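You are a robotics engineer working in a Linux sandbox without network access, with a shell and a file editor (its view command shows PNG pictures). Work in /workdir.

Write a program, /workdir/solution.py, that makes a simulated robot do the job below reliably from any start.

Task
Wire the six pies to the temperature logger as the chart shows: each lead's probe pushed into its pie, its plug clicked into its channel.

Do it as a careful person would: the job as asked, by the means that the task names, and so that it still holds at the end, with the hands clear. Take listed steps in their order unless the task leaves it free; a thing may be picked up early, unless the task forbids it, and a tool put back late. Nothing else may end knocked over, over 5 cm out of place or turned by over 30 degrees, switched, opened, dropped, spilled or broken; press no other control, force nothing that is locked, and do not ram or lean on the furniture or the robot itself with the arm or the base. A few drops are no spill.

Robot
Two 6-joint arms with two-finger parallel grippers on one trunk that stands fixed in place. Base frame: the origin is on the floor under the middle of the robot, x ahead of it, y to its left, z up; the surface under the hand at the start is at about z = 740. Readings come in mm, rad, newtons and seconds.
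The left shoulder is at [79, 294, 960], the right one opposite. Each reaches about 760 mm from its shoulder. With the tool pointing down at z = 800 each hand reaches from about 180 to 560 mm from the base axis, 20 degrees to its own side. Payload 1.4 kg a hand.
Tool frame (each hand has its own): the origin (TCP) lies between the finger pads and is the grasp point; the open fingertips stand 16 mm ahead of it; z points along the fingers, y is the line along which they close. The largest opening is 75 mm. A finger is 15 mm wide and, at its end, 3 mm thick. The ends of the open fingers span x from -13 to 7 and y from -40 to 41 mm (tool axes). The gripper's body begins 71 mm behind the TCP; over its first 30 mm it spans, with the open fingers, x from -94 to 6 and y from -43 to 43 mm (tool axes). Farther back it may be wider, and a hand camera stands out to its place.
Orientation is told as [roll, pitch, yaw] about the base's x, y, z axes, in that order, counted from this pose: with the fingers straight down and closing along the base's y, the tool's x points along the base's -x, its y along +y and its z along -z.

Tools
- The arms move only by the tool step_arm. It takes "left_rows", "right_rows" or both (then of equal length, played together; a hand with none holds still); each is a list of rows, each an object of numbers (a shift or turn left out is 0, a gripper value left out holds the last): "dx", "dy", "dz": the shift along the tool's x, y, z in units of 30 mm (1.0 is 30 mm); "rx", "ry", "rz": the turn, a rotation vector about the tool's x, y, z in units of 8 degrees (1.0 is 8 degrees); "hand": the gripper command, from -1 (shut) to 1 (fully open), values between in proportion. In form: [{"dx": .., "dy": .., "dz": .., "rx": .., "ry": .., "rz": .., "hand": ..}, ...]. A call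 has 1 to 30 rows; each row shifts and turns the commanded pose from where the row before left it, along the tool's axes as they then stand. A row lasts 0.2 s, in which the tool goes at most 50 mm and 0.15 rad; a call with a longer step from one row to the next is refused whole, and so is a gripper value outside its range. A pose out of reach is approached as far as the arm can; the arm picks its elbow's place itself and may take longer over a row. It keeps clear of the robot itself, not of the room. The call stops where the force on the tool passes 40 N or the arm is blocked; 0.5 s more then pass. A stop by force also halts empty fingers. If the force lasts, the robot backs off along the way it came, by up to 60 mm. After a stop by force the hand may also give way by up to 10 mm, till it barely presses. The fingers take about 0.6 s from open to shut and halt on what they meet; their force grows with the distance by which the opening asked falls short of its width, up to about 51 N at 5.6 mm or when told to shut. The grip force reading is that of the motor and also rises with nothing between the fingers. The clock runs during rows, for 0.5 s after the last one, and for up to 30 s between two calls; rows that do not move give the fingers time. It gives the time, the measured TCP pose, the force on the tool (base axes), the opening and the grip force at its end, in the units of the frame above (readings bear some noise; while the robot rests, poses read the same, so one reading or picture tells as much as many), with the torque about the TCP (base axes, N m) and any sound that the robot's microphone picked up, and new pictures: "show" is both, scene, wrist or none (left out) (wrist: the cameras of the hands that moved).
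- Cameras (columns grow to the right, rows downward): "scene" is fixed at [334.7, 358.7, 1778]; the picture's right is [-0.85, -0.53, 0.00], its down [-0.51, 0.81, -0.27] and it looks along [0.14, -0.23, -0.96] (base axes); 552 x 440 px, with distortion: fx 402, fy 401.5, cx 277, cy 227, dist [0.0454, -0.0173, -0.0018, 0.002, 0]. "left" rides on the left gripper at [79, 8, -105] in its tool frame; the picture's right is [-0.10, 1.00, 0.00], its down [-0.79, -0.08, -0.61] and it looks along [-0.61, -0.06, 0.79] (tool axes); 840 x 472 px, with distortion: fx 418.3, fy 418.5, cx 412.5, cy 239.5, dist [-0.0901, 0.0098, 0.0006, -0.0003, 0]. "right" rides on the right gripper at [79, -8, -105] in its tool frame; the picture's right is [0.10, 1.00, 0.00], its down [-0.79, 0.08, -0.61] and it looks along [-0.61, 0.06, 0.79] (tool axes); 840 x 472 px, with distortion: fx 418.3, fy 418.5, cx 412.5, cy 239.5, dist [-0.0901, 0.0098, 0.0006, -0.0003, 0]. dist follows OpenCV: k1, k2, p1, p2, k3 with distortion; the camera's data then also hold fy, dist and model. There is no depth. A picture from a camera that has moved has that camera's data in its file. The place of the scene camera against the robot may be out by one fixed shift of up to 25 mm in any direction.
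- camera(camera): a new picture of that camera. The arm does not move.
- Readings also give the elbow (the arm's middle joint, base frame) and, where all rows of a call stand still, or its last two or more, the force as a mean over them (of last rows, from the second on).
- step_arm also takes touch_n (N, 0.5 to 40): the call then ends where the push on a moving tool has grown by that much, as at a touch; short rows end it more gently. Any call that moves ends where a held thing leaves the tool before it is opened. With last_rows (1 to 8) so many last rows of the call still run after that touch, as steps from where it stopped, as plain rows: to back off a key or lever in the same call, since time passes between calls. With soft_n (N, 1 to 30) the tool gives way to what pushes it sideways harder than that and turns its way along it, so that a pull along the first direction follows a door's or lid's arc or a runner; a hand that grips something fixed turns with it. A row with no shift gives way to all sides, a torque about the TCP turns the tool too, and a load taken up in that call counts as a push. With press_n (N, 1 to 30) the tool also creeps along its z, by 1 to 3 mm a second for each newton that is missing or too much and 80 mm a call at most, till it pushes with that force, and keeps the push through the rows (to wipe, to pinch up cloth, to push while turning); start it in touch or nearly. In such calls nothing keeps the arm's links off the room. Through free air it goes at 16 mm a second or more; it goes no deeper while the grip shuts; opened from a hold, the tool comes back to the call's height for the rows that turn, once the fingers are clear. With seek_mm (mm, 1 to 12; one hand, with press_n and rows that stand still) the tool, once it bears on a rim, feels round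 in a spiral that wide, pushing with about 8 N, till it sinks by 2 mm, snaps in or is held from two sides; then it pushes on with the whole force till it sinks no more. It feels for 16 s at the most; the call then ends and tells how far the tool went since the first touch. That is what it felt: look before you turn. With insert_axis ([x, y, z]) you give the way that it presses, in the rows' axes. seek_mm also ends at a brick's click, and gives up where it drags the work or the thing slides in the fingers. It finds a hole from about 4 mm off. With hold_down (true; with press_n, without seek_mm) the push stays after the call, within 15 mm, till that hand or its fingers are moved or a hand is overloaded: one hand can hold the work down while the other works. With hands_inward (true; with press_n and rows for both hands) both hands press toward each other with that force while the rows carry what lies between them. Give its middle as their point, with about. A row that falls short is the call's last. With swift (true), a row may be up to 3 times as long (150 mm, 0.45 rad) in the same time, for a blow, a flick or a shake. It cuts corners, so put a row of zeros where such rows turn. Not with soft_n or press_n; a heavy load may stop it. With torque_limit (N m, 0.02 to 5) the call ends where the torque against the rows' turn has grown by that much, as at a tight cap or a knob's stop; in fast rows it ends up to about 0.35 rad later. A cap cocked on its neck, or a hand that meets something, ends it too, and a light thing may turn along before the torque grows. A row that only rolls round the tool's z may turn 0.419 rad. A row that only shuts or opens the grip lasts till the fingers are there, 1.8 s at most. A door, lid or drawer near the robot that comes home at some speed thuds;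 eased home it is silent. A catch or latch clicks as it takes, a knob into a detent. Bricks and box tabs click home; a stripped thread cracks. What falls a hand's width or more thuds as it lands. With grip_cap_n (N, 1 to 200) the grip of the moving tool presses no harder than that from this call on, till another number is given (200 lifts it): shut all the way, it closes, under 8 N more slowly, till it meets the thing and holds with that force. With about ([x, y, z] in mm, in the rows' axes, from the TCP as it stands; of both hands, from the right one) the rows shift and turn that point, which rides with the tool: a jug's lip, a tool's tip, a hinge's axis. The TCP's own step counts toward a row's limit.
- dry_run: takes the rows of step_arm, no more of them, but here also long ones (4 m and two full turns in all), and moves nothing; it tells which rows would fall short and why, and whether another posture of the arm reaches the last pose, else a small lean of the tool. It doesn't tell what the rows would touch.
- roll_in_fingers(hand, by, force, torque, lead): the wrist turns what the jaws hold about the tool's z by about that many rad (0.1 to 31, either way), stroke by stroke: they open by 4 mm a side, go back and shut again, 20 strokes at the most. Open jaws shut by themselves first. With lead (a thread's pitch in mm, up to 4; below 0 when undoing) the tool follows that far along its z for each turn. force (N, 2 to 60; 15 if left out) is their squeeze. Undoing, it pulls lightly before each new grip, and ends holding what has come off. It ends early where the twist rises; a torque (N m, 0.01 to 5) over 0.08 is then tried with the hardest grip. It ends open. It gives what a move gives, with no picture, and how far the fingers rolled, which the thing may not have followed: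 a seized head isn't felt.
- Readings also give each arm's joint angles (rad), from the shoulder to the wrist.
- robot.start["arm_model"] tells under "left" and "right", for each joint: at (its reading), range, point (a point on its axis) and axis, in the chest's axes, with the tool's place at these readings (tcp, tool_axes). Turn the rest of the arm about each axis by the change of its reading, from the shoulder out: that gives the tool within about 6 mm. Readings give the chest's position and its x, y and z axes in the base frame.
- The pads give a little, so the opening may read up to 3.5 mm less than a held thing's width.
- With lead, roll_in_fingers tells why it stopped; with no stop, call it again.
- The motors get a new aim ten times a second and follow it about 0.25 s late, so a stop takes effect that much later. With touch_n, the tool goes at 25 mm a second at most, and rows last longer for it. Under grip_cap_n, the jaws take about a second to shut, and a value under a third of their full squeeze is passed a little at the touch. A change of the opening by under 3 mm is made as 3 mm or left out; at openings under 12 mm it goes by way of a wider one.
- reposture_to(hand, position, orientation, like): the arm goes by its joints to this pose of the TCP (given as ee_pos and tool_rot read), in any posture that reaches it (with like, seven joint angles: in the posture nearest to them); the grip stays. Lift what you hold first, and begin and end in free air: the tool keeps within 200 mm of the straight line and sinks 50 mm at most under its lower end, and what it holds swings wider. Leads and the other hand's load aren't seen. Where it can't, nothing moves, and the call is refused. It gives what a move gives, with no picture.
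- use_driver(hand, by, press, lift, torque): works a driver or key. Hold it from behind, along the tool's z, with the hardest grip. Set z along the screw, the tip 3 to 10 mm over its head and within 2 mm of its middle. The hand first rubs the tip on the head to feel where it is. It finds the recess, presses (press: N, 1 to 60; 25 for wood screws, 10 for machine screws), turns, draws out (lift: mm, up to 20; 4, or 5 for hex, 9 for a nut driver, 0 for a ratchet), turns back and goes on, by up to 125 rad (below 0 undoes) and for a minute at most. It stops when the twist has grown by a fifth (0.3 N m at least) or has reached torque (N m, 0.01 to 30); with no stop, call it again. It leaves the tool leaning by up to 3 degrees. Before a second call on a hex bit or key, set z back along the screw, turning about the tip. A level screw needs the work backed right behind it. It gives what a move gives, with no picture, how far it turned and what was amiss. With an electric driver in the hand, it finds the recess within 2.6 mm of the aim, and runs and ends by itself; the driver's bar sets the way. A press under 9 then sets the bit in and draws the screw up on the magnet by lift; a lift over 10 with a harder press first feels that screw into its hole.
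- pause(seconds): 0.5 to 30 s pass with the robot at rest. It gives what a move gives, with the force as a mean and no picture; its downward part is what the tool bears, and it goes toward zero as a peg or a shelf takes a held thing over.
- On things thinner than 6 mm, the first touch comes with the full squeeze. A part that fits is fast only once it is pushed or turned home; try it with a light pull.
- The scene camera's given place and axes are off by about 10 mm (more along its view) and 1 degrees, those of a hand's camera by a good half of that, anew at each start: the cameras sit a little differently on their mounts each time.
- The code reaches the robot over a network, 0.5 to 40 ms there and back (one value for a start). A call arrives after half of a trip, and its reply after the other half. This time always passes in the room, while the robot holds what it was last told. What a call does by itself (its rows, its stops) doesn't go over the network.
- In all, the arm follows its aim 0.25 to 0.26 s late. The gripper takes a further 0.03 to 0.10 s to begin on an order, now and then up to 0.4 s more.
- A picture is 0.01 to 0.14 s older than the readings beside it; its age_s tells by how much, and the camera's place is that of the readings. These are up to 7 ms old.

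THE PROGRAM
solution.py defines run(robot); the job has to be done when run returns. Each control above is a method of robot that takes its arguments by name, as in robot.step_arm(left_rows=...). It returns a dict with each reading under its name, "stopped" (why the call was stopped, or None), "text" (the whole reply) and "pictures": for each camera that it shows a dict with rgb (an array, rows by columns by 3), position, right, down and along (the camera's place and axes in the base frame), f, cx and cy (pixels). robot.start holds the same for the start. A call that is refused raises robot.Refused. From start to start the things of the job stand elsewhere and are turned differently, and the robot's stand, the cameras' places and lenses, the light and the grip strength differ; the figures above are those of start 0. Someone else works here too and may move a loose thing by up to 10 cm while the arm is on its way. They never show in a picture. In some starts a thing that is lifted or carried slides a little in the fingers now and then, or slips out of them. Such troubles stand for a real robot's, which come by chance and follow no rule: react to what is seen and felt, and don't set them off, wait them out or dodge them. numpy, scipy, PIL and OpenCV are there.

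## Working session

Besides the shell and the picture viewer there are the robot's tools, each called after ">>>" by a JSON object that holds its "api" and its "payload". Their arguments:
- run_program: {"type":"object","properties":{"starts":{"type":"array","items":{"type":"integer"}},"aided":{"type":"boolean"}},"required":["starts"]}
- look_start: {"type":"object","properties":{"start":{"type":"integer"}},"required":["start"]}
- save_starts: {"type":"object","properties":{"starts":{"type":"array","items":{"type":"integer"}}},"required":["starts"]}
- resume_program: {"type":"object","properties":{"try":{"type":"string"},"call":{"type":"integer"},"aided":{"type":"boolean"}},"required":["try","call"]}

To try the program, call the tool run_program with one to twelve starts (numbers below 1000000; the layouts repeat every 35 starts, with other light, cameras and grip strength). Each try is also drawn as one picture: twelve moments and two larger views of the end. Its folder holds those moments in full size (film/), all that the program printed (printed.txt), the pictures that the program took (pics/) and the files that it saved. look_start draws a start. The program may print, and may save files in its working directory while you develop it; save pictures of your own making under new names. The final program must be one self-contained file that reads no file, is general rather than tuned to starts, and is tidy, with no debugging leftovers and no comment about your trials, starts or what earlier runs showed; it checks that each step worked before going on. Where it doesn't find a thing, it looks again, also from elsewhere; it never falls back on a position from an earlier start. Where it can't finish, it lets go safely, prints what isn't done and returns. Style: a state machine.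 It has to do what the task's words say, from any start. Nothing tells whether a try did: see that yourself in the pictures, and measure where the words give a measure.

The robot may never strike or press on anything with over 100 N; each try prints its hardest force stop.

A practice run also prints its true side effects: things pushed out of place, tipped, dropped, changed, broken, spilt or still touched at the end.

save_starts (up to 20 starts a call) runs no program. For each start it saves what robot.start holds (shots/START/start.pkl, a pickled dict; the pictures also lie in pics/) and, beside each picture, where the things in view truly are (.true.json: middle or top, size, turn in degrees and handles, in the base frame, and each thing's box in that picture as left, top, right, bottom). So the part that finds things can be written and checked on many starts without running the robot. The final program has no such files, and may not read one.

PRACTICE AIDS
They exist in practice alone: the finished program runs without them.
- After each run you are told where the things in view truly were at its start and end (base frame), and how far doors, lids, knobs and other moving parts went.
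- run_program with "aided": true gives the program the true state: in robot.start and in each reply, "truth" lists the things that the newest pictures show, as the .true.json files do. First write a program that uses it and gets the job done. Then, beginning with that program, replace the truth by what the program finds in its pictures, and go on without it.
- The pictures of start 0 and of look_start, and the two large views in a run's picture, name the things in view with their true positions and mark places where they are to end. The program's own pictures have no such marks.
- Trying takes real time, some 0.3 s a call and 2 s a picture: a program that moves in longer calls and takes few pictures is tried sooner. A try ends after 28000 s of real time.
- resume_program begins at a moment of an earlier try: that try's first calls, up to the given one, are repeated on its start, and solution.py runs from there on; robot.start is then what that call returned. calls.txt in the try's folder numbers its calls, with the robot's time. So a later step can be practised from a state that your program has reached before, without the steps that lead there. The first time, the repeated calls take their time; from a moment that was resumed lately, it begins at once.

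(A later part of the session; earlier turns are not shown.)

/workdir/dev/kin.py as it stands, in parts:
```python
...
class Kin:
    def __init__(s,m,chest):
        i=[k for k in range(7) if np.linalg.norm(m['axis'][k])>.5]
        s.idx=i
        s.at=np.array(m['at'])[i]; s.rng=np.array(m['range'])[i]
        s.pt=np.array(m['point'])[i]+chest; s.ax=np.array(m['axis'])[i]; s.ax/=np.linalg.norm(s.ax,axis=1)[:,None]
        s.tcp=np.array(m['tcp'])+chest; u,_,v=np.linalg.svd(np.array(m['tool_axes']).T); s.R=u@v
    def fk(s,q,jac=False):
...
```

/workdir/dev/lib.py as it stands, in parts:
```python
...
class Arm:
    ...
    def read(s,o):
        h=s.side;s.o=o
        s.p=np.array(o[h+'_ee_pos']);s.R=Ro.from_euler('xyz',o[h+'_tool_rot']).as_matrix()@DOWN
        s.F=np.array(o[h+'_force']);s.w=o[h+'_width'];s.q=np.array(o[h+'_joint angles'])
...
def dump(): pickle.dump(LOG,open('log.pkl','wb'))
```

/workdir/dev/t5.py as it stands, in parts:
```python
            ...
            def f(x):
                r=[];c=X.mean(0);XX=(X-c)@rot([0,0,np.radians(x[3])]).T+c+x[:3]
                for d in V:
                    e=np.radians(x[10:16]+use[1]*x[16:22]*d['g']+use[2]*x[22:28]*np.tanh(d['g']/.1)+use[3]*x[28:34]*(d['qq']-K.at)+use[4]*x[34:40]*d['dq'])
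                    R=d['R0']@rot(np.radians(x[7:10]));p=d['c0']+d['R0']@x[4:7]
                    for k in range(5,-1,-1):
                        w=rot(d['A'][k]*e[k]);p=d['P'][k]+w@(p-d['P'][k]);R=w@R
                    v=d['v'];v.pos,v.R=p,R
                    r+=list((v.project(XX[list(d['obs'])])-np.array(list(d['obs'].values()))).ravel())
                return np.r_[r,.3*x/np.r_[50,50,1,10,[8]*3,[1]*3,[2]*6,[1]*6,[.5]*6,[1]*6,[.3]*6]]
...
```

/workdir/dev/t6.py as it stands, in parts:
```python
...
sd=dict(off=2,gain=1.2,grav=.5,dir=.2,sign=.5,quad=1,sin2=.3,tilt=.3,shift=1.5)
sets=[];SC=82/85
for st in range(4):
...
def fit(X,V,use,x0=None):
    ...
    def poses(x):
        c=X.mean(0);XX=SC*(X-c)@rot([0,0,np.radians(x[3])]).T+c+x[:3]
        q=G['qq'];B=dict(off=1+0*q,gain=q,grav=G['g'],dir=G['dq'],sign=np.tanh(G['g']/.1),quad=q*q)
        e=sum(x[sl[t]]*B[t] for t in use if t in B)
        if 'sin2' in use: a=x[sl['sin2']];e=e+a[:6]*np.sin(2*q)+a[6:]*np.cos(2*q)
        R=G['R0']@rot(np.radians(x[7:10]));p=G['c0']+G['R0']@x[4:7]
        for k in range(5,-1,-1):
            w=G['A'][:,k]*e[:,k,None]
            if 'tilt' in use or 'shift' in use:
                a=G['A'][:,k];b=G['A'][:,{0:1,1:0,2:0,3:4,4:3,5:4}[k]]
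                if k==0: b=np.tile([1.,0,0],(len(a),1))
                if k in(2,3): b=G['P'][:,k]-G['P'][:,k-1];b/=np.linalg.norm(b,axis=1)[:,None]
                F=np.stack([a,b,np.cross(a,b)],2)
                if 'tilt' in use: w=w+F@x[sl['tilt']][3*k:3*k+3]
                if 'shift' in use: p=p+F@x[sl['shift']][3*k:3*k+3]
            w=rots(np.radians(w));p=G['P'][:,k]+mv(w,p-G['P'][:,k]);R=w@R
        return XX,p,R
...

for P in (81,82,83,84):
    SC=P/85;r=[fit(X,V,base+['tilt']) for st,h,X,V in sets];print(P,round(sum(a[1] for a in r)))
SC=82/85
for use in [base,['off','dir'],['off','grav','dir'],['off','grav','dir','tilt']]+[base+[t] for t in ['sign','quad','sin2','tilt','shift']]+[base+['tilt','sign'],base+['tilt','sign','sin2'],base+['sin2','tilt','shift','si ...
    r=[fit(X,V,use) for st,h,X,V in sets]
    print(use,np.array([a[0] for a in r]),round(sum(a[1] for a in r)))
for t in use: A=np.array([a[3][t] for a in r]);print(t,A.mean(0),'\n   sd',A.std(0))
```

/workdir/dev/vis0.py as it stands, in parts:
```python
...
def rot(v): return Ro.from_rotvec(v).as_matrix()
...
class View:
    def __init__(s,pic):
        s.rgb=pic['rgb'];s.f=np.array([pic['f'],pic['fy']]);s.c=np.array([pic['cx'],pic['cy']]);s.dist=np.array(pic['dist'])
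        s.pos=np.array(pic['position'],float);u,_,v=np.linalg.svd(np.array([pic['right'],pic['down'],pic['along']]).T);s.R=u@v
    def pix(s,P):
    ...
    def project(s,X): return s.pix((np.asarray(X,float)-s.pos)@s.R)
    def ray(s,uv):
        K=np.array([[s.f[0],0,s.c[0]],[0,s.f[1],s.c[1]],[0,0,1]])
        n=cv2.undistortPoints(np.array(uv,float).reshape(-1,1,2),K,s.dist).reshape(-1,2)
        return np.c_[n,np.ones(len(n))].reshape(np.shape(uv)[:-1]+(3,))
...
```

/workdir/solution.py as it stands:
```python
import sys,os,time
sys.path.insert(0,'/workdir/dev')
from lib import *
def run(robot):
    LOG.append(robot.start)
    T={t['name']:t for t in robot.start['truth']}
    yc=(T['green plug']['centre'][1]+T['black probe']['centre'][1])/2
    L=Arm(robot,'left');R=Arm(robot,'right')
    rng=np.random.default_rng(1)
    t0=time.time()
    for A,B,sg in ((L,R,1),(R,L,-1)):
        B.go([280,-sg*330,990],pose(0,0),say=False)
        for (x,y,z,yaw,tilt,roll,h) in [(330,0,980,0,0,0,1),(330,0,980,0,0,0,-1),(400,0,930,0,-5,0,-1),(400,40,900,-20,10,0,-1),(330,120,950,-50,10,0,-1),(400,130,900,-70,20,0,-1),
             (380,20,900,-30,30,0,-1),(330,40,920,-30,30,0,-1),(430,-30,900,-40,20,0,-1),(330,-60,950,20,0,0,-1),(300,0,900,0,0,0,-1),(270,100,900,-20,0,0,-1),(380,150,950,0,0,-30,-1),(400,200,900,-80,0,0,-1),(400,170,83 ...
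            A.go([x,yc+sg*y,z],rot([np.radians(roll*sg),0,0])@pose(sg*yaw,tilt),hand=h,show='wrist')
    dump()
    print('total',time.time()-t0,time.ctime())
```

```bash
cd /workdir/dev; python3 - <<'EOF'
s=open('t6.py').read()
s=s.replace("XX=(X-c)@rot([0,0,np.radians(x[3])]).T+c+x[:3]\n        q=","XX=SC*(X-c)@rot([0,0,np.radians(x[3])]).T+c+x[:3]\n        q=").replace("sets=[]","sets=[];SC=82/85")
s=s[:s.index("for use in [base")]+'''
for P in (81,82,83,84):
    SC=P/85;r=[fit(X,V,base+['tilt']) for st,h,X,V in sets];print(P,round(sum(a[1] for a in r)))
SC=82/85
for use in [base,['off','dir'],['off','grav','dir'],['off','grav','dir','tilt']]+[base+[t] for t in ['sign','quad','sin2','tilt','shift']]+[base+['tilt','sign'],base+['tilt','sign','sin2'],base+['sin2','tilt','shift','sign']]:
    r=[fit(X,V,use) for st,h,X,V in sets]
    print(use,np.array([a[0] for a in r]),round(sum(a[1] for a in r)))
for t in use: A=np.array([a[3][t] for a in r]);print(t,A.mean(0),'\\n   sd',A.std(0))
'''
open('t6.py','w').write(s)
EOF
time python3 t6.py
```

```text
81 -3947
82 -3808
83 -3796
84 -3913
['off', 'gain', 'grav', 'dir'] [0.53 0.59 0.61 0.65 0.57 0.58 0.69 0.54] -5551
['off', 'dir'] [0.68 0.74 0.95 0.81 0.69 0.86 0.89 0.7 ] -8598
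['off', 'grav', 'dir'] [0.56 0.64 0.63 0.67 0.59 0.6  0.76 0.58] -5886
['off', 'grav', 'dir', 'tilt'] [0.42 0.58 0.41 0.56 0.49 0.42 0.54 0.49] -4170
['off', 'gain', 'grav', 'dir', 'sign'] [0.51 0.48 0.6  0.59 0.44 0.58 0.68 0.51] -4970
['off', 'gain', 'grav', 'dir', 'quad'] [0.45 0.47 0.57 0.61 0.44 0.55 0.58 0.46] -4563
['off', 'gain', 'grav', 'dir', 'sin2'] [0.44 0.41 0.54 0.56 0.38 0.53 0.52 0.45] -4217
['off', 'gain', 'grav', 'dir', 'tilt'] [0.41 0.54 0.35 0.52 0.42 0.41 0.47 0.45] -3808
['off', 'gain', 'grav', 'dir', 'shift'] [0.45 0.54 0.52 0.61 0.52 0.54 0.61 0.52] -4802
['off', 'gain', 'grav', 'dir', 'tilt', 'sign'] [0.36 0.45 0.34 0.47 0.35 0.4  0.46 0.43] -3374
['off', 'gain', 'grav', 'dir', 'tilt', 'sign', 'sin2'] [0.3  0.27 0.32 0.38 0.22 0.39 0.31 0.4 ] -2777
['off', 'gain', 'grav', 'dir', 'sin2', 'tilt', 'shift', 'sign'] [0.29 0.27 0.3  0.35 0.19 0.39 0.23 0.39] -2634
off [-0.53  1.12 -1.17 -0.75 -0.23 -0.97] 
   sd [1.2  1.17 0.84 1.76 1.58 1.55]
gain [-0.52  0.97 -0.04 -0.09  0.14  0.11] 
   sd [0.78 1.15 0.63 0.46 0.64 0.36]
grav [ 0.   -0.14  0.39  0.33 -0.33  0.  ] 
   sd [0.   0.13 0.21 0.64 0.36 0.04]
dir [-0.11 -0.04  0.01 -0.03 -0.08 -0.02] 
   sd [0.03 0.03 0.05 0.04 0.04 0.03]
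sin2 [ 0.2   0.06  0.02  0.12 -0.11 -0.17 -0.19  0.38 -0.08  0.06 -0.08  0.17] 
   sd [0.47 0.3  0.26 0.3  0.16 0.26 0.44 0.31 0.17 0.34 0.24 0.14]
tilt [-0.01  0.01  0.13  0.03 -0.02 -0.01 -0.03 -0.09  0.06 -0.02 -0.05  0.01 -0.01 -0.06  0.12 -0.02 -0.    0.22] 
   sd [0.03 0.23 0.67 0.03 0.03 0.32 0.02 0.28 0.32 0.04 0.44 0.26 0.04 0.05 0.29 0.03 0.07 0.39]
shift [-0.08  0.1  -0.01 -0.   -0.09  0.19 -0.   -0.66  0.28 -0.    0.38 -0.02  0.38  0.02 -0.55 -0.13  0.24 -0.62] 
   sd [1.39 0.09 0.1  0.93 1.41 0.47 0.93 0.66 0.23 0.93 0.77 0.24 0.58 0.95 1.25 0.36 0.49 0.85]
sign [ 0.    0.07 -0.07  0.1   0.1   0.04] 
   sd [0.   0.07 0.05 0.17 0.21 0.43]
real	0m24.881s
user	0m47.540s
sys	0m0.359s
```

```bash
cd /workdir
cat > dev/t7.py <<'EOF'
from vis0 import *
import pickle
np.set_printoptions(precision=2,suppress=True,linewidth=220)
def tip(rgb,guess):
    x0,y0=int(guess[0])-55,int(guess[1])-55
    w=cv2.GaussianBlur(rgb[y0:y0+130,x0:x0+110,0].astype(np.float32),(0,0),.7)
    w=cv2.resize(w,None,fx=4,fy=4,interpolation=cv2.INTER_CUBIC)
    lo,hi=np.percentile(w[-120:],12),np.median(w[:160])
    m=cv2.morphologyEx((w<(lo+hi)/2).astype(np.uint8),cv2.MORPH_OPEN,np.ones((7,7)))
    n,lab,st,_=cv2.connectedComponentsWithStats(m)
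    k=[i for i in range(1,n) if st[i,1]+st[i,3]==m.shape[0]]
    if not k or hi<2*lo: return None
    m=lab==max(k,key=lambda i:st[i,4]);wd=m.sum(1)/4;top=np.argmax(wd>=3)
    if top<8 or top+130>=len(wd): return None
    if not(9<wd[top+40]<20 and 20<wd[top+120]<42): return None
    return np.array([x0+(np.nonzero(m[top+8:top+20])[1].mean()+.5)/4-.5,y0+(top+.5)/4-.5])
res={'left':[],'right':[]}
for i in range(40):
    s=pickle.load(open(f'/workdir/shots/{i}/start.pkl','rb'))
    for h in res:
        v=View(s['pictures'][h]);R=Ro.from_euler('xyz',s[h+'_tool_rot']).as_matrix()@np.diag([-1,1,-1.]);p=np.array(s[h+'_ee_pos'])
        t=[tip(v.rgb,v.project(p+R@[6,k*39,16])) for k in(-1,1)]
        if t[0] is None or t[1] is None: continue
        d=v.ray(np.array(t))@v.R.T@R;c=(v.pos-p)@R
        o=least_squares(lambda x:np.r_[c+x[3]*d[0]-(x[:3]-[0,39,0]),c+x[4]*d[1]-(x[:3]+[0,39,0])],[6,0,16,140,140])
        res[h].append(np.r_[o.x[:3],np.abs(o.fun).max()])
for h in res: a=np.array(res[h]);print(h,len(a),a.mean(0),a.std(0))
EOF
cd dev; python3 t7.py
```

```text
left 8 [ 5.76  1.23 12.6   0.44] [3.58 4.61 2.95 0.4 ]
right 11 [ 7.82 -2.36 15.53  0.3 ] [5.   3.1  5.6  0.32]
```

```bash
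cd /workdir; cat > dev/p1_geom.py <<'EOF'
import itertools

import cv2
import numpy as np
from scipy.optimize import least_squares
from scipy.spatial.transform import Rotation

# Lengths are in mm, in the base frame unless said otherwise.
TABLE_Z = 740.0
PIE_Z = 785.0                    # height of the pies' holes
SOCKET_Z = PIE_Z + 3.4           # height of the logger's top
PIE_PITCH, SOCKET_PITCH = 82.0, 36.0
PIE_GRID = PIE_PITCH * np.array([[x, y, 0] for x in (.5, -.5) for y in (1, 0, -1)])   # A..F
SOCKET_ROW = SOCKET_PITCH * np.array([[0, 2.5 - i, 0] for i in range(6)])             # 1..6
FINGERTIP = np.array([6.0, 1.5, 15.5])   # corner seen by the hand's camera, y beyond half the opening
FULL_OPENING = 75.0
UP = np.array([0.0, 0.0, 1.0])
FINGERS_DOWN = np.diag([-1.0, 1.0, -1.0])


# ---------------------------------------------------------------- geometry

def unit(v):
    v = np.asarray(v, float)
    return v / np.maximum(np.linalg.norm(v, axis=-1, keepdims=True), 1e-9)


def norm(v):
    return np.linalg.norm(v, axis=-1)


def rot(w):
    """Rotation matrices of rotation vectors."""
    w = np.asarray(w, float)
    return Rotation.from_rotvec(w.reshape(-1, 3)).as_matrix().reshape(w.shape + (3,))


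def rotvec(R):
    return Rotation.from_matrix(R.reshape(-1, 3, 3)).as_rotvec().reshape(R.shape[:-1])


def turn(R, v):
    return (R @ np.asarray(v, float)[..., None])[..., 0]


def inverse(R):
    return np.swapaxes(R, -1, -2)


def orthonormal(columns):
    u, _, v = np.linalg.svd(np.array(columns, float).T)
    return u @ v


def about_z(degrees):
    return rot(np.multiply.outer(np.radians(degrees), UP))


def about_y(degrees):
    return rot(np.multiply.outer(np.radians(degrees), [0, 1, 0]))


def leaning(yaw, tilt):
    """Tool axes with the fingers leaning from straight down toward the compass direction yaw."""
    return about_z(yaw) @ about_y(-np.asarray(tilt)) @ FINGERS_DOWN


def heading(v):
    return np.degrees(np.arctan2(v[..., 1], v[..., 0]))


def angle_between(a, b):
    return np.degrees(np.arccos(np.clip(np.sum(unit(a) * unit(b), -1), -1, 1)))


def placed(points, pose, z):
    """Points of a thing that stands at pose = (x, y, yaw) at height z."""
    return points @ about_z(pose[2]).T + [pose[0], pose[1], z]


def plane_grid(x0, x1, y0, y1, z, step):
    x, y = np.meshgrid(np.arange(x0, x1, step), np.arange(y0, y1, step), indexing="ij")
    return np.stack([x, y, np.full(x.shape, float(z))], -1)


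# ---------------------------------------------------------------- arm model

class Kinematics:
    """The nominal arm; every method works on stacks of postures."""

    def __init__(self, model, chest):
        self.used = [i for i, axis in enumerate(model["axis"]) if np.any(axis)]
        self.at = np.array(model["at"])[self.used]
        self.low, self.high = np.array(model["range"])[self.used].T
        self.points = np.array(model["point"])[self.used] + chest
        self.axes = unit(np.array(model["axis"])[self.used])
        self.tcp = np.array(model["tcp"]) + chest
        self.tool = orthonormal(model["tool_axes"])

    def forward(self, q):
        """TCP, tool axes, and a point on and the direction of each joint's axis."""
        q = np.asarray(q, float)
        turns = rot((q - self.at)[..., None] * self.axes)
        R = np.broadcast_to(np.eye(3), q.shape[:-1] + (3, 3))
        t = np.zeros(q.shape[:-1] + (3,))
        points, axes = [], []
        for k in range(6):
            points.append(R @ self.points[k] + t)
            axes.append(R @ self.axes[k])
            R = R @ turns[..., k, :, :]
            t = points[-1] - R @ self.points[k]
        return R @ self.tcp + t, R @ self.tool, np.stack(points, -2), np.stack(axes, -2)

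    def solve(self, p, R, start=None):
        """Joint angles for poses, and their distance (rad) from the limits: below 0 if out of reach."""
        shape = np.broadcast_shapes(np.shape(p)[:-1], np.shape(R)[:-2])
        q = np.broadcast_to(self.at if start is None else start, shape + (6,)).copy()
        weight = np.array([1, 1, 1, 200, 200, 200.0])
        for _ in range(30):
            now_p, now_R, points, axes = self.forward(q)
            error = np.concatenate([p - now_p, rotvec(R @ inverse(now_R))], -1) * weight
            if norm(error).max() < .03:
                break
            Jt = np.concatenate([np.cross(axes, now_p[..., None, :] - points), axes], -1) * weight
            step = np.linalg.solve(Jt @ inverse(Jt) + 30 * np.eye(6), Jt @ error[..., None])[..., 0]
            step /= np.maximum(1, np.abs(step).max(-1, keepdims=True) / .4)
            q = np.clip(q + step, self.low, self.high)
        room = np.minimum(q - self.low, self.high - q)
        room[..., 2] = np.minimum(room[..., 2], .5 * (q[..., 2] - .3))     # a stretched elbow is a limit too
        return q, np.where(norm(error) < 1, room.min(-1), -.01 * norm(error))


class Posture:
    """What the error model needs to know of joint angles q, last moved in the given directions."""

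    MIDDLE = np.array([.5, .5, 1.3, 1.1, 1.57, 0])

    def __init__(self, kin, q, direction):
        p, R, self.points, self.axes = kin.forward(q)
        P, A = self.points, self.axes
        masses = [(1.0, (P[..., 1, :] + P[..., 2, :]) / 2), (.9, (P[..., 2, :] + P[..., 3, :]) / 2),
                  (.4, P[..., 4, :]), (.4, P[..., 5, :]), (.7, p + R @ [-40, 0, -90])]
        torque = np.zeros(np.shape(q))
        for link, (mass, centre) in enumerate(masses):
            moment = np.cross(centre[..., None, :] - P, -9.81e-3 * mass * UP)
            torque += np.sum(moment * A, -1) * (np.arange(6) <= link + 1)
        d = q - self.MIDDLE
        self.terms = np.stack([np.ones_like(d), d, np.sin(2 * d), np.cos(2 * d), torque,
                               np.tanh(torque / .1), direction + 0 * d], -2)
        along = np.stack([np.broadcast_to([1.0, 0, 0], p.shape), A[..., 0, :], unit(P[..., 2, :] - P[..., 1, :]),
                          A[..., 4, :], A[..., 3, :], A[..., 4, :]], -2)
        self.across = np.stack([along, np.cross(A, along)], -3)


class Errors:
    """How the true arm and its camera differ from their readings; a vector with a prior.

    It holds the camera's mount, a shift of the arm's base, each joint's angle error as a sum
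    of the terms of Posture, and the skew of each joint's axis. Angles are in degrees."""

    MEAN = np.concatenate([np.zeros(9), np.zeros(24), [0, 0, .3, .3, 0, 0], [0, .05, 0, .1, .05, .05],
                           [-.11, -.04, 0, -.03, -.08, -.02], np.zeros(12)])
    SPREAD = np.concatenate([[7, 7, 9, .9, .9, .9, 1.5, 1.5, 1.5], [2] * 6, [.9] * 6, [.3] * 12,
                             [.01, .2, .3, .6, .5, .3], [.01, .1, .1, .2, .25, .4], [.04] * 6, [.4] * 12])

    def __init__(self, values):
        self.values = values

    def correct(self, posture, p, R):
        """True pose of something on the hand that is read at (p, R)."""
        x = self.values
        angle = np.sum(posture.terms * x[9:51].reshape(7, 6), -2)
        skew = np.sum(posture.across * x[51:].reshape(2, 6, 1), -3)
        turns = rot(np.radians(posture.axes * angle[..., None] + skew))
        for k in range(5, -1, -1):
            pivot = posture.points[..., k, :]
            p, R = pivot + turn(turns[..., k, :, :], p - pivot), turns[..., k, :, :] @ R
        return p + x[6:9], R

    def mounted(self, p, R):
        """Pose of the camera that is said to be at (p, R), as it really sits on its mount."""
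        return p + R @ self.values[:3], R @ rot(np.radians(self.values[3:6]))


# ---------------------------------------------------------------- pictures

class View:
    """A picture with its camera's lens and pose (pos, and R with the columns right, down, along)."""

    def __init__(self, picture):
        self.rgb = picture["rgb"]
        self.focal = np.array([picture["f"], picture.get("fy", picture["f"])])
        self.centre = np.array([picture["cx"], picture["cy"]])
        self.dist = np.array(picture.get("dist", np.zeros(5)), float)
        self.pos = np.array(picture["position"], float)
        self.R = orthonormal([picture["right"], picture["down"], picture["along"]])

    def pixels(self, local):
        z = np.maximum(local[..., 2], 1e-3)
        x, y = local[..., 0] / z, local[..., 1] / z
        r2 = np.minimum(x * x + y * y, 2.5)
        k1, k2, p1, p2, k3 = self.dist
        gain = 1 + r2 * (k1 + r2 * (k2 + r2 * k3))
        return np.stack([x * gain + 2 * p1 * x * y + p2 * (r2 + 2 * x * x),
                         y * gain + p1 * (r2 + 2 * y * y) + 2 * p2 * x * y], -1) * self.focal + self.centre

    def project(self, points):
        return self.pixels((np.asarray(points, float) - self.pos) @ self.R)

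    def inside(self, uv, border=1):
        size = np.array(self.rgb.shape[1::-1])
        return np.all((uv >= border) & (uv <= size - 1 - border), -1)

    def rays(self, uv):
        K = np.array([[self.focal[0], 0, self.centre[0]], [0, self.focal[1], self.centre[1]], [0, 0, 1]])
        xy = cv2.undistortPoints(np.array(uv, float).reshape(-1, 1, 2), K, self.dist).reshape(-1, 2)
        return unit(np.c_[xy, np.ones(len(xy))] @ self.R.T).reshape(np.shape(uv)[:-1] + (3,))

    def on_plane(self, uv, z):
        rays = self.rays(uv)
        return self.pos + rays * ((z - self.pos[2]) / rays[..., 2])[..., None]

    def sample(self, points, image=None):
        """The picture's values at a 2-D array of points, and which of them are in view."""
        uv = self.project(points).astype(np.float32)
        image = self.rgb if image is None else image
        return cv2.remap(image, uv[..., 0], uv[..., 1], cv2.INTER_LINEAR), self.inside(uv)


def ring_kernel(inner, outer):
    n = int(outer) + 1
    radius = np.hypot(*np.mgrid[-n:n + 1, -n:n + 1])
    return ((radius >= inner) & (radius <= outer)).astype(np.uint8)


def find_holes(view, kind, middle, half):
    """Pixels of the round holes of pies (grey on crust) or sockets (dark on white) in a patch."""
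    step = .7
    z = PIE_Z if kind == "pie" else SOCKET_Z
    grid = plane_grid(middle[0] - half[0], middle[0] + half[0], middle[1] - half[1], middle[1] + half[1], z, step)
    image, seen = view.sample(grid)
    red, green, blue = cv2.split(cv2.GaussianBlur(image.astype(np.float32) + 3, (0, 0), .6 / step))
    warmth = (red - blue) / (red + blue)
    if kind == "pie":
        level, fits, kernel = red - blue, seen & (warmth > .2), ring_kernel(4.8 / step, 8 / step)
    else:
        level, fits, kernel = green, seen & (warmth < .22) & (green > 45), ring_kernel(4.2 / step, 5.2 / step)
    around = cv2.erode(level * fits, kernel)
    score = (around - level) / np.maximum(cv2.dilate(level, kernel), 5) * (around > 8)
    n = int(4.5 / step)
    offsets = np.stack(np.mgrid[-n:n + 1, -n:n + 1], -1)
    holes = []
    for i, j in np.argwhere((score == cv2.dilate(score, np.ones((11, 11)))) & (score > .2)):
        if n <= i < score.shape[0] - n and n <= j < score.shape[1] - n:
            depth = (around[i, j] - level[i - n:i + n + 1, j - n:j + n + 1]) / (around[i, j] - level[i, j])
            weight = np.clip(depth - .25, 0, .5) * (norm(offsets) <= n)
            if 2 * step * np.sqrt(np.sum(weight > .25) / np.pi) > 2.9:
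                holes.append(grid[i, j] + np.r_[step * np.tensordot(weight, offsets) / weight.sum(), 0])
    return view.project(np.reshape(holes, (-1, 3)))


def match_pattern(model, found, reach, warp, tolerance):
    """Pairs {model index: found index} under the best shift (up to reach) and turn or scale (up to warp)."""
    model, found = model[:, 0] + 1j * model[:, 1], found[:, 0] + 1j * found[:, 1]
    best, pairs = 0, {}
    for i, j in itertools.combinations(range(len(model)), 2):
        factor = (found[:, None] - found[None]) / (model[i] - model[j])
        for a, b in np.argwhere(np.abs(factor - 1) < warp):
            moved = (model - model[i]) * factor[a, b] + found[a]
            shift = abs(moved.mean() - model.mean())
            gaps = np.abs(moved[:, None] - found[None])
            near = gaps.min(1) < tolerance
            score = near.sum() - gaps.min(1)[near].sum() / tolerance / 3 - .4 * shift / reach
            if shift < reach and score > best:
                best, pairs = score, {k: gaps[k].argmin() for k in np.flatnonzero(near)}
    return pairs


def find_fingertip(rgb, guess):
    """Pixel of the tip of a dark finger that points up the picture near guess, or None."""
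    x0, y0 = int(guess[0]) - 50, int(guess[1]) - 55
    patch = cv2.GaussianBlur(rgb[y0:y0 + 135, x0:x0 + 100, 0].astype(np.float32), (0, 0), .7)
    patch = cv2.resize(patch, None, fx=4, fy=4, interpolation=cv2.INTER_CUBIC)
    dark, light = np.percentile(patch[-120:], 12), np.median(patch[:240])
    mask = cv2.morphologyEx((patch < .55 * dark + .45 * light).astype(np.uint8), cv2.MORPH_OPEN, np.ones((7, 7)))
    count, labels, stats, _ = cv2.connectedComponentsWithStats(mask)
    rooted = [i for i in range(1, count) if stats[i, 1] + stats[i, 3] == mask.shape[0]]
    if not rooted or light < 1.8 * dark:
        return None
    mask = labels == max(rooted, key=lambda i: stats[i, 4])
    width = mask.sum(1) / 4
    top = np.argmax(width >= 3)
    if top < 8 or top + 100 >= len(width) or not (8 < width[top + 40] < 21 and 14 < width[top + 100] < 40):
        return None
    column = np.nonzero(mask[top + 8:top + 20])[1].mean()
    return np.array([x0, y0]) + (np.array([column, top]) + .5) / 4 - .5
EOF
cat > dev/p2_arm.py <<'EOF'


# ---------------------------------------------------------------- the arms

class Trouble(Exception):
    """A step did not work."""


class Arm:
    """One arm. Poses (p, R) are true ones; read and commanded poses are in the motors' terms."""

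    def __init__(self, rig, name):
        start = rig.robot.start
        self.rig, self.name = rig, name
        self.side = 1 if name == "left" else -1
        self.kin = Kinematics(start["arm_model"][name], np.array(start["chest position"]))
        self.base = self.kin.points[0]
        self.errors = Errors(Errors.MEAN.copy())
        self.direction = np.zeros(6)
        self.turning_point = None
        self.read(start)
        self.commanded = self.read_pose
        camera = View(start["pictures"][name])
        p, R = self.read_pose
        self.mount = (camera.pos - p) @ R, R.T @ camera.R
        self.fingertips = []          # (point in the tool frame, pixel)
        self.sightings = []           # views in which holes were measured

    def read(self, reply):
        name = self.name
        self.q = np.array(reply[name + "_joint angles"])[self.kin.used]
        R = Rotation.from_euler("xyz", reply[name + "_tool_rot"]).as_matrix() @ FINGERS_DOWN
        self.read_pose = np.array(reply[name + "_ee_pos"], float), R
        self.force = np.array(reply[name + "_force"], float)
        self.width = reply[name + "_width"]
        if self.turning_point is None:
            self.turning_point = self.q
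        travel = self.q - self.turning_point
        self.direction = np.clip(self.direction + np.where(np.abs(travel) > .004, travel / .006, 0), -1, 1)
        self.turning_point = np.where(np.abs(travel) > .004, self.q, self.turning_point)

    @property
    def pose(self):
        return self.errors.correct(Posture(self.kin, self.q, self.direction), *self.read_pose)

    @property
    def camera_mount(self):
        """The camera's true place and axes in the tool frame."""
        return self.errors.mounted(*self.mount)

    def reading_for(self, p, R):
        """Pose to command, joint angles and room to the limits for true poses."""
        aim_p, aim_R, q = np.asarray(p, float), R, self.q
        for _ in range(3):
            q, _ = self.kin.solve(aim_p, aim_R, q)
            direction = np.clip(self.direction + (q - self.q) / .006, -1, 1)
            true_p, true_R = self.errors.correct(Posture(self.kin, q, direction), aim_p, aim_R)
            aim_p, aim_R = aim_p + p - true_p, R @ inverse(true_R) @ aim_R
        return (aim_p, aim_R) + self.kin.solve(aim_p, aim_R, q)

    def path(self, waypoints, step=36.0):
        """Poses to command, a row apart, through true waypoints: straight, or by the joints where they must."""
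        poses, (p0, R0), q0 = [], self.commanded, self.q
        for p, R in waypoints:
            p1, R1, q1, room = self.reading_for(p, R)
            if room < 0:
                raise Trouble("a pose is out of the %s arm's reach" % self.name)
            swing = rotvec(R0.T @ R1)
            n = max(1, int(np.ceil(max(norm(p1 - p0) / step, norm(swing) / min(.13, step / 150)))))
            share = np.arange(1, n + 1)[:, None] / n
            ps, Rs = p0 + share * (p1 - p0), R0 @ rot(share * swing)
            if n > 2 and self.kin.solve(ps, Rs, q0 + share * (q1 - q0))[1].min() < .005:
                share = np.arange(1, 2 * n + 1)[:, None] / (2 * n)
                ps, Rs = self.kin.forward(q0 + share * (q1 - q0))[:2]
                ps[-1], Rs[-1] = p1, R1
            poses += zip(ps, Rs)
            p0, R0, q0 = p1, R1, q1
        return poses

    def rows(self, poses, opening=None):
        """Rows of step_arm that lead through poses to command."""
        rows = []
        for p, R in poses:
            p0, R0 = self.commanded
            values = np.r_[(p - p0) @ R0 / 30, np.degrees(rotvec(R0.T @ R)) / 8]
            rows.append(dict(zip(("dx", "dy", "dz", "rx", "ry", "rz"), map(float, values))))
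            if opening is not None:
                rows[-1]["hand"] = 2 * opening / FULL_OPENING - 1
            self.commanded = p, R
        return rows

    def move(self, *waypoints, step=36.0, opening=None, **options):
        return self.rig.drive({self: self.path(waypoints, step)}, opening, **options)

    def stay(self, rows=1, opening=None, **options):
        return self.rig.drive({self: [self.commanded] * rows}, opening, **options)

    def view(self, picture):
        view = View(picture)
        view.arm, view.q, view.direction = self, self.q, self.direction
        view.width, view.read_pose = self.width, (view.pos, view.R)
        self.locate(view)
        return view

    def locate(self, view):
        posture = Posture(self.kin, view.q, view.direction)
        view.pos, view.R = self.errors.correct(posture, *self.errors.mounted(*view.read_pose))

    def look(self):
        reply = self.rig.robot.camera(camera=self.name)
        return self.view(reply["pictures"][self.name])

    def measure_fingertips(self, view):
        p, R = self.camera_mount
        for sign in (-1, 1):
            point = (FINGERTIP + [0, view.width / 2, 0]) * [1, sign, 1]
            pixel = find_fingertip(view.rgb, view.pixels((point - p) @ R))
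            if pixel is not None:
                self.fingertips.append((point, pixel))


class Rig:
    """Both arms, and the tin and the logger by which they are calibrated."""

    def __init__(self, robot):
        self.robot = robot
        self.arms = self.left, self.right = Arm(self, "left"), Arm(self, "right")
        self.lens = View(robot.start["pictures"]["left"])
        self.tin = self.logger = None        # x, y, yaw

    def other(self, arm):
        return self.right if arm is self.left else self.left

    def drive(self, paths, opening=None, **options):
        """Play paths of one or both arms; the reply of the last call, or of the one that was stopped."""
        count = max(map(len, paths.values()))
        paths = {arm: path + path[-1:] * (count - len(path)) for arm, path in paths.items()}
        for first in range(0, count, 30):
            rows = {arm.name + "_rows": arm.rows(path[first:first + 30], opening) for arm, path in paths.items()}
            reply = self.robot.step_arm(**rows, **options)
            for arm in self.arms:
                arm.read(reply)
            for arm in paths:
                (p, R), (aim_p, aim_R) = arm.read_pose, arm.commanded
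                if reply["stopped"] or "press_n" in options or norm(p - aim_p) > 14 or norm(rotvec(R.T @ aim_R)) > .06:
                    arm.commanded = arm.read_pose
            if reply["stopped"]:
                break
        return reply

    @property
    def holes(self):
        """Pies A to F, then sockets 1 to 6."""
        return self.holes_at(self.tin, self.logger)

    @staticmethod
    def holes_at(tin, logger):
        return np.vstack([placed(PIE_GRID, tin, PIE_Z), placed(SOCKET_ROW, logger, SOCKET_Z)])

    def calibrate(self):
        """Fit both arms' errors and the places of tin and logger to everything that was measured."""
        size = len(Errors.MEAN)
        data = []
        for arm in self.arms:
            views = arm.sightings
            seen = [(i, k, uv) for i, view in enumerate(views) for k, uv in view.holes.items()]
            stack = lambda get: np.array([get(view) for view in views])
            posture = Posture(arm.kin, stack(lambda v: v.q), stack(lambda v: v.direction)) if views else None
            data.append((posture, stack(lambda v: v.read_pose[0]), stack(lambda v: v.read_pose[1]),
                         [np.array(c) for c in zip(*seen)], [np.array(c) for c in zip(*arm.fingertips)]))
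        places = np.r_[self.tin, self.logger]

        def misfit(x, which):
            posture, p, R, seen, tips = data[which]
            scaled = x[6 + which * size:][:size]
            errors, parts = Errors(Errors.MEAN + scaled * Errors.SPREAD), [np.zeros((0, 2))]
            if seen:
                p, R = errors.correct(posture, *errors.mounted(p, R))
                index, hole, uv = seen
                points = self.holes_at(x[:3], x[3:6])[hole]
                parts.append((self.lens.pixels(turn(inverse(R[index]), points - p[index])) - uv) / .7)
            if tips:
                p, R = errors.mounted(*self.arms[which].mount)
                parts.append((self.lens.pixels((tips[0] - p) @ R) - tips[1]) / .5)
            r = np.vstack(parts).ravel()
            return np.r_[r / (1 + r * r / 16) ** .25, scaled]

        x = np.concatenate([places] + [(arm.errors.values - Errors.MEAN) / Errors.SPREAD for arm in self.arms])
        for _ in range(6):
            normal, gradient = np.diag(np.r_[np.full(6, 1e-3), np.zeros(2 * size)]), np.zeros(len(x))
            for which in (0, 1):
                free = np.r_[:6, 6 + which * size:6 + (which + 1) * size]
                r = misfit(x, which)
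                J = np.array([misfit(x + 1e-3 * (np.arange(len(x)) == k), which) - r for k in free]) / 1e-3
                normal[np.ix_(free, free)] += J @ J.T
                gradient[free] += J @ r
            step = np.linalg.solve(normal, gradient)
            x = x - step
            if np.abs(step).max() < .05:
                break
        self.tin, self.logger = x[:3], x[3:6]
        for which, arm in enumerate(self.arms):
            arm.errors = Errors(Errors.MEAN + x[6 + which * size:][:size] * Errors.SPREAD)
            for view in arm.sightings:
                arm.locate(view)

    def fit_view(self, view, points, pixels, spread=(30, 6)):
        """Correct a view's pose by known points; the largest misfit in pixels."""
        p, R = view.pos, view.R

        def misfit(x):
            view.pos, view.R = p + x[:3], rot(np.radians(x[3:])) @ R
            return np.r_[(view.project(points) - pixels).ravel() / .3, x / np.repeat(spread, 3)]

        misfit(least_squares(misfit, np.zeros(6)).x)
        return norm(view.project(points) - pixels).max()

    def identify_holes(self, view, reach=12.0, warp=.06):
        """Set view.holes = {index in self.holes: pixel} for the holes that the view shows."""
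        holes = self.holes
        pixels = [find_holes(view, "pie", self.tin, (85 + reach, 115 + reach)),
                  find_holes(view, "socket", self.logger, (45 + reach, 110 + reach))]
        view.holes = {}
        for first, found, z in ((0, pixels[0], PIE_Z), (6, pixels[1], SOCKET_Z)):
            if len(found) >= 2:
                pairs = match_pattern(holes[first:first + 6], view.on_plane(found, z), reach, warp, 3 + 30 * warp)
                if len(pairs) >= 3:
                    view.holes.update({first + k: found[j] for k, j in pairs.items()})
                    self.fit_view(view, holes[list(view.holes)], np.array(list(view.holes.values())))
                    reach = min(reach, 14)
        return view.holes
EOF
cat > dev/p4_survey.py <<'EOF'


# ---------------------------------------------------------------- survey

def home_pose(arm):
    return np.array([270.0, arm.side * 350, 950]), leaning(0, 0)


def go_home(rig, *arms, **options):
    rig.drive({arm: arm.path([home_pose(arm)]) for arm in arms or rig.arms}, **options)


def nearest_in_reach(arm, p, R, toward):
    """The first pose with some room to the joints' limits on the way from (p, R) to another pose."""
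    share = np.linspace(0, 1, 11)[:, None]
    ps, Rs = p + share * (toward[0] - p), R @ rot(share * rotvec(R.T @ toward[1]))
    good = arm.reading_for(ps, Rs)[3] > .04
    k = np.argmax(good) if good.any() else -1
    return ps[k], Rs[k]


def viewpoint(arm, target, distance, yaw, tilt, ahead=0.0):
    """A pose near the one whose camera sees target from this far, some degrees above its fingertips."""
    R = leaning(yaw, tilt)
    camera = arm.mount[0]
    sight = about_y(ahead) @ unit(FINGERTIP * [1, 0, 1] - camera)
    p = target - R @ (camera + distance * sight)
    radial = heading(target - arm.base)
    easy = arm.base * [1, 1, 0] + about_z(radial) @ [340, 0, min(p[2], 930)]
    return nearest_in_reach(arm, p, R, (easy, leaning(radial, max(tilt, 15))))


def measure_hands(rig):
    """Find where each camera sits by its fingertips, seen against the table at several openings."""
    for shift, opening in ((0, 75), (25, 45), (50, 75), (-25, 45), (75, 60), (-50, 75), (100, 45)):
        arms = [arm for arm in rig.arms if len(arm.fingertips) < 6]
        if not arms:
            return
        poses = {arm: (home_pose(arm)[0] + [abs(shift) + 30, arm.side * shift, -30], leaning(0, 0)) for arm in arms}
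        rig.drive({arm: arm.path([pose]) for arm, pose in poses.items()}, opening)
        for arm in arms:
            arm.measure_fingertips(arm.look())
    if min(len(arm.fingertips) for arm in rig.arms) < 3:
        raise Trouble("the fingertips are not seen")


def holes_from_here(arm, kind, middle, half, adjust=lambda view: None):
    """Places of the holes seen with the fingers open and shut, which hide different parts of the picture."""
    z = PIE_Z if kind == "pie" else SOCKET_Z
    found = []
    for opening in (0, FULL_OPENING) if arm.width < 30 else (FULL_OPENING, 0):
        if abs(arm.width - opening) > 5:
            arm.stay(opening=opening)
        view = arm.look()
        adjust(view)
        pixels = find_holes(view, kind, middle, half)
        for point in view.on_plane(pixels, z) if len(pixels) else []:
            if all(norm(point - other) > 4 for other in found):
                found.append(point)
        yield np.reshape(found, (-1, 3))


def pattern_pose(model, found, middle, reach, tolerance):
    """(x, y, yaw) of a pattern of six holes if all of them are among those found."""
    pairs = match_pattern(model + np.r_[middle[:2], 0], found, reach, .45, tolerance)
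    if len(pairs) < 6:
        return None
    points = found[[pairs[k] for k in range(6)]]
    centre = points.mean(0)
    factor = np.vdot(model @ [1, 1j, 0], (points - centre) @ [1, 1j, 0]) / np.sum(model ** 2)
    return np.r_[centre[:2], np.degrees(np.angle(factor))] if abs(abs(factor) - 1) < .17 else None


def find_tin(rig):
    for x, y in ((340, 30), (270, 30), (410, 30), (340, 120), (340, -60), (420, 120), (260, -60)):
        arm = rig.left if y > 0 else rig.right
        if abs(rig.other(arm).pose[0][1]) < 280:
            go_home(rig, rig.other(arm))
        arm.move(viewpoint(arm, np.array([x, y, PIE_Z]), 320, 0, 0, ahead=3))
        for found in holes_from_here(arm, "pie", (350, 30), (220, 300)):
            rig.tin = pattern_pose(PIE_GRID, found, (350, 30), 300, 10)
            if rig.tin is not None:
                return arm
    raise Trouble("the tin is not found")


def find_logger(rig, arm):
    rig.logger = rig.tin + [150, 0, 0]
    guess = np.r_[rig.logger[:2], PIE_Z]

    def adjust(view):
        pixels = find_holes(view, "pie", rig.tin, (130, 160))
        if len(pixels) >= 4:
            pairs = match_pattern(rig.holes[:6], view.on_plane(pixels, PIE_Z), 38, .15, 7)
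            if len(pairs) >= 4:
                rig.fit_view(view, rig.holes[list(pairs)], pixels[list(pairs.values())])

    for dy, yaw, distance, ahead in ((0, -10, 290, -5), (30, -25, 270, 0), (-30, 0, 260, 4), (0, -35, 240, 6)):
        arm.move(viewpoint(arm, guess + [0, dy, 0], distance, arm.side * yaw, 0, ahead))
        for found in holes_from_here(arm, "socket", guess, (100, 200), adjust):
            pose = pattern_pose(SOCKET_ROW, found, guess, 130, 3.5)
            if pose is not None:
                rig.logger = pose
                return
    raise Trouble("the logger is not found")


def calibrate_arm(rig, arm):
    """Look at tin and logger from postures like those of the work."""
    tin, logger = np.r_[rig.tin[:2], PIE_Z], np.r_[rig.logger[:2], SOCKET_Z]
    between = (2 * tin + logger) / 3
    radial = heading(between - arm.base)
    s = arm.side
    looks = [(between, 300, -s * 10, 0, 3), (between, 270, radial, 10, 5), (tin, 270, -s * 5, -12, 6),
             (tin, 260, radial - s * 40, 5, 8), (between + [0, s * 130, 0], 290, s * 10, 0, 0),
             (between, 270, -s * 85, 15, 8), (between, 280, radial - s * 25, 45, 16), (tin, 230, radial, 35, 10),
             (logger, 220, radial + s * 10, 35, 5), (between, 290, s * 15, 30, 12)]
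    for number, look in enumerate(looks):
        arm.move(viewpoint(arm, *look), opening=0)
        view = arm.look()
        if len(rig.identify_holes(view, *((60, .18) if len(arm.sightings) < 2 else (25, .1)))) >= 4:
            arm.sightings.append(view)
            rig.calibrate()
    if len(arm.sightings) < 5:
        raise Trouble("the %s camera does not see enough of the holes" % arm.name)


def survey(rig):
    go_home(rig)
    measure_hands(rig)
    first = find_tin(rig)
    find_logger(rig, first)
    for arm in (first, rig.other(first)):
        calibrate_arm(rig, arm)
        go_home(rig, arm)
EOF
cat > dev/harness.py <<'EOF'
# development only: logging proxy + checkpoints
import pickle, time, glob, os, json
import numpy as np
np.set_printoptions(precision=1,suppress=True,linewidth=200)
class Proxy:
    def __init__(s,robot):
        s.__dict__['r']=robot; s.start=robot.start; s.Refused=robot.Refused; s.n=0; s.t=robot.start['t']; s.last=robot.start; s.truth={}; s.npic=0
        s.note(robot.start)
    def note(s,o):
        for t in o.get('truth',[]): s.truth[t['name']]=t
    def __getstate__(s): return dict(n=s.n,t=s.t,truth=s.truth,npic=s.npic)
    def __setstate__(s,d): s.__dict__.update(d)
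    def __getattr__(s,name):
        if name.startswith('_') or name=='r': raise AttributeError(name)
        def f(**k):
            o=getattr(s.r,name)(**k); s.n+=1; s.note(o)
            if 't' in o: s.t=o['t']; s.last=o
            with open('trace.txt','a') as fh:
                extra=[l for l in o['text'].split('\n') if not l.startswith(('left','right','chest','t:'))]
                kk={a:(len(b) if a.endswith('rows') else b) for a,b in k.items()}
                hs=[h for h in('left','right') if h+'_rows' in k]
                print(s.n,s.t,name,kk,*[f"{o[h+'_ee_pos']} F{o[h+'_force']} w{o[h+'_width']} g{o[h+'_gripper_force']}" for h in hs],*extra if name!='camera' else [],file=fh)
            return o
        return f
ROBOT=None
def log(*a):
    with open('log.txt','a') as fh: print(f'[{ROBOT.n} {ROBOT.t:.0f}]',*a,file=fh)
def wrap(robot):
    global ROBOT; ROBOT=Proxy(robot); return ROBOT
def save(obj,tag):
    os.makedirs('ck',exist_ok=True)
    pickle.dump(obj,open(f'ck/{ROBOT.n}_{tag}.pkl','wb')); log('checkpoint',tag)
def load(path,robot):
    global ROBOT
    obj=pickle.load(open(glob.glob('/workdir/runs/'+path)[0],'rb'))
    p=obj.robot if hasattr(obj,'robot') else obj.rig.robot
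    p.__dict__['r']=robot; p.start=robot.start; p.Refused=robot.Refused; p.last=robot.start; ROBOT=p
    return obj
EOF
cat > dev/build.py <<'EOF'
import glob
src=''.join(open(f).read() for f in sorted(glob.glob('/workdir/dev/p[0-9]*.py')))
open('/workdir/dev/core.py','w').write(src)
EOF
python3 dev/build.py
cat > solution.py <<'EOF'
import sys; sys.path.insert(0,'/workdir/dev')
from core import *
import harness as H, time
def run(robot):
    t=time.time()
    rig=Rig(H.wrap(robot)); survey(rig)
    for a in rig.arms:
        H.log(a.name,len(a.fingertips),a.errors.values[:15])
        p,R=a.camera_mount
        H.log('tips',np.array([rig.lens.pixels((x-p)@R)-u for x,u in a.fingertips]).ravel())
        for v in a.sightings:
            a.locate(v);H.log(list(map(int,v.holes)),norm(v.project(rig.holes[list(v.holes)])-np.array(list(v.holes.values()))))
            v.rgb=None
    H.save(rig,'survey')
    print(rig.tin,rig.logger,[len(a.sightings) for a in rig.arms],time.time()-t)
EOF
```

```text
(no output)
```

>>> {"api": "run_program", "payload": {"starts": [0,1], "aided": true}}

```text
start 0: the program ran to its end; ended at 61 s after 64 calls; force stops 0; side effects: none; picture: runs/005_start0/film.png
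truly, at the start (base frame, mm): red lead middle [533.0, 528.0, 743.0]; red probe middle [405.0, 489.0, 746.0], turned -65.0 degrees; red plug middle [426.0, 457.0, 746.0], turned -65.0 degrees; blue lead middle [609.0, 323.0, 743.0]; blue probe middle [493.0, 390.0, 746.0], turned -112.0 degrees; blue plug middle [485.0, 353.0, 746.0], turned -112.0 degrees; green lead middle [584.0, 233.0, 743.0]; green probe middle [461.0, 288.0, 746.0], turned -106.0 degrees; green plug middle [457.0, 250.0, 746.0], turned -106.0 degrees; black lead middle [498.0, -160.0, 743.0]; black probe middle [372.0, -112.0, 746.0], turned -103.0 degrees; black plug middle [370.0, -151.0, 746.0], turned -103.0 degrees; white lead middle [580.0, -225.0, 743.0]; white probe middle [445.0, -223.0, 746.0], turned -83.0 degrees; white plug middle [456.0, -260.0, 746.0], turned -83.0 degrees; purple lead middle [537.0, -385.0, 743.0]
truly, at the end (base frame, mm): red lead middle [533.0, 528.0, 743.0]; red probe middle [405.0, 489.0, 746.0], turned -65.0 degrees; red plug middle [426.0, 457.0, 746.0], turned -65.0 degrees; blue lead middle [609.0, 323.0, 743.0]; blue probe middle [493.0, 390.0, 746.0], turned -112.0 degrees; blue plug middle [485.0, 353.0, 746.0], turned -112.0 degrees; green lead middle [584.0, 233.0, 743.0]; green probe middle [461.0, 288.0, 746.0], turned -106.0 degrees; green plug middle [457.0, 250.0, 746.0], turned -106.0 degrees; black lead middle [498.0, -160.0, 743.0]; black probe middle [372.0, -112.0, 746.0], turned -103.0 degrees; black plug middle [370.0, -151.0, 746.0], turned -103.0 degrees; white lead middle [580.0, -225.0, 743.0]; white probe middle [445.0, -223.0, 746.0], turned -83.0 degrees; white plug middle [456.0, -260.0, 746.0], turned -83.0 degrees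; purple lead middle [537.0, -385.0, 743.0]
[434.9  92.1  -3.7] [579.5  83.5   1.2] [10, 10] 104.80499458312988

start 1: the program ran to its end; ended at 67 s after 65 calls; force stops 0; side effects: none; picture: runs/005_start1/film.png
truly, at the start (base frame, mm): red lead middle [410.0, 470.0, 743.0]; red probe middle [275.0, 465.0, 746.0], turned -80.0 degrees; red plug middle [288.0, 429.0, 746.0], turned -80.0 degrees; blue lead middle [503.0, 339.0, 744.0]; blue probe middle [375.0, 387.0, 746.0], turned -102.0 degrees; blue plug middle [378.0, 345.0, 746.0], turned -106.0 degrees; green lead middle [436.0, 317.0, 743.0]; green probe middle [303.0, 304.0, 746.0], turned -76.0 degrees; green plug middle [317.0, 269.0, 746.0], turned -76.0 degrees; black lead middle [473.0, -164.0, 743.0]; black probe middle [342.0, -135.0, 746.0], turned -94.0 degrees; black plug middle [345.0, -173.0, 746.0], turned -94.0 degrees; white lead middle [365.0, -208.0, 743.0]; white probe middle [238.0, -164.0, 746.0], turned -101.0 degrees; white plug middle [237.0, -203.0, 746.0], turned -101.0 degrees; purple lead middle [431.0, -257.0, 744.0]
truly, at the end (base frame, mm): red lead middle [410.0, 470.0, 743.0]; red probe middle [275.0, 465.0, 746.0], turned -80.0 degrees; red plug middle [288.0, 429.0, 746.0], turned -80.0 degrees; blue lead middle [503.0, 339.0, 744.0]; blue probe middle [375.0, 387.0, 746.0], turned -102.0 degrees; blue plug middle [378.0, 345.0, 746.0], turned -106.0 degrees; green lead middle [436.0, 317.0, 743.0]; green probe middle [303.0, 304.0, 746.0], turned -76.0 degrees; green plug middle [317.0, 269.0, 746.0], turned -76.0 degrees; black lead middle [473.0, -164.0, 743.0]; black probe middle [342.0, -135.0, 746.0], turned -94.0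 degrees; black plug middle [345.0, -173.0, 746.0], turned -94.0 degrees; white lead middle [365.0, -208.0, 743.0]; white probe middle [238.0, -164.0, 746.0], turned -101.0 degrees; white plug middle [237.0, -203.0, 746.0], turned -101.0 degrees; purple lead middle [431.0, -257.0, 744.0]
[318.2  70.2  -1.2] [461.2  85.6   1.7] [10, 10] 111.10249423980713
```

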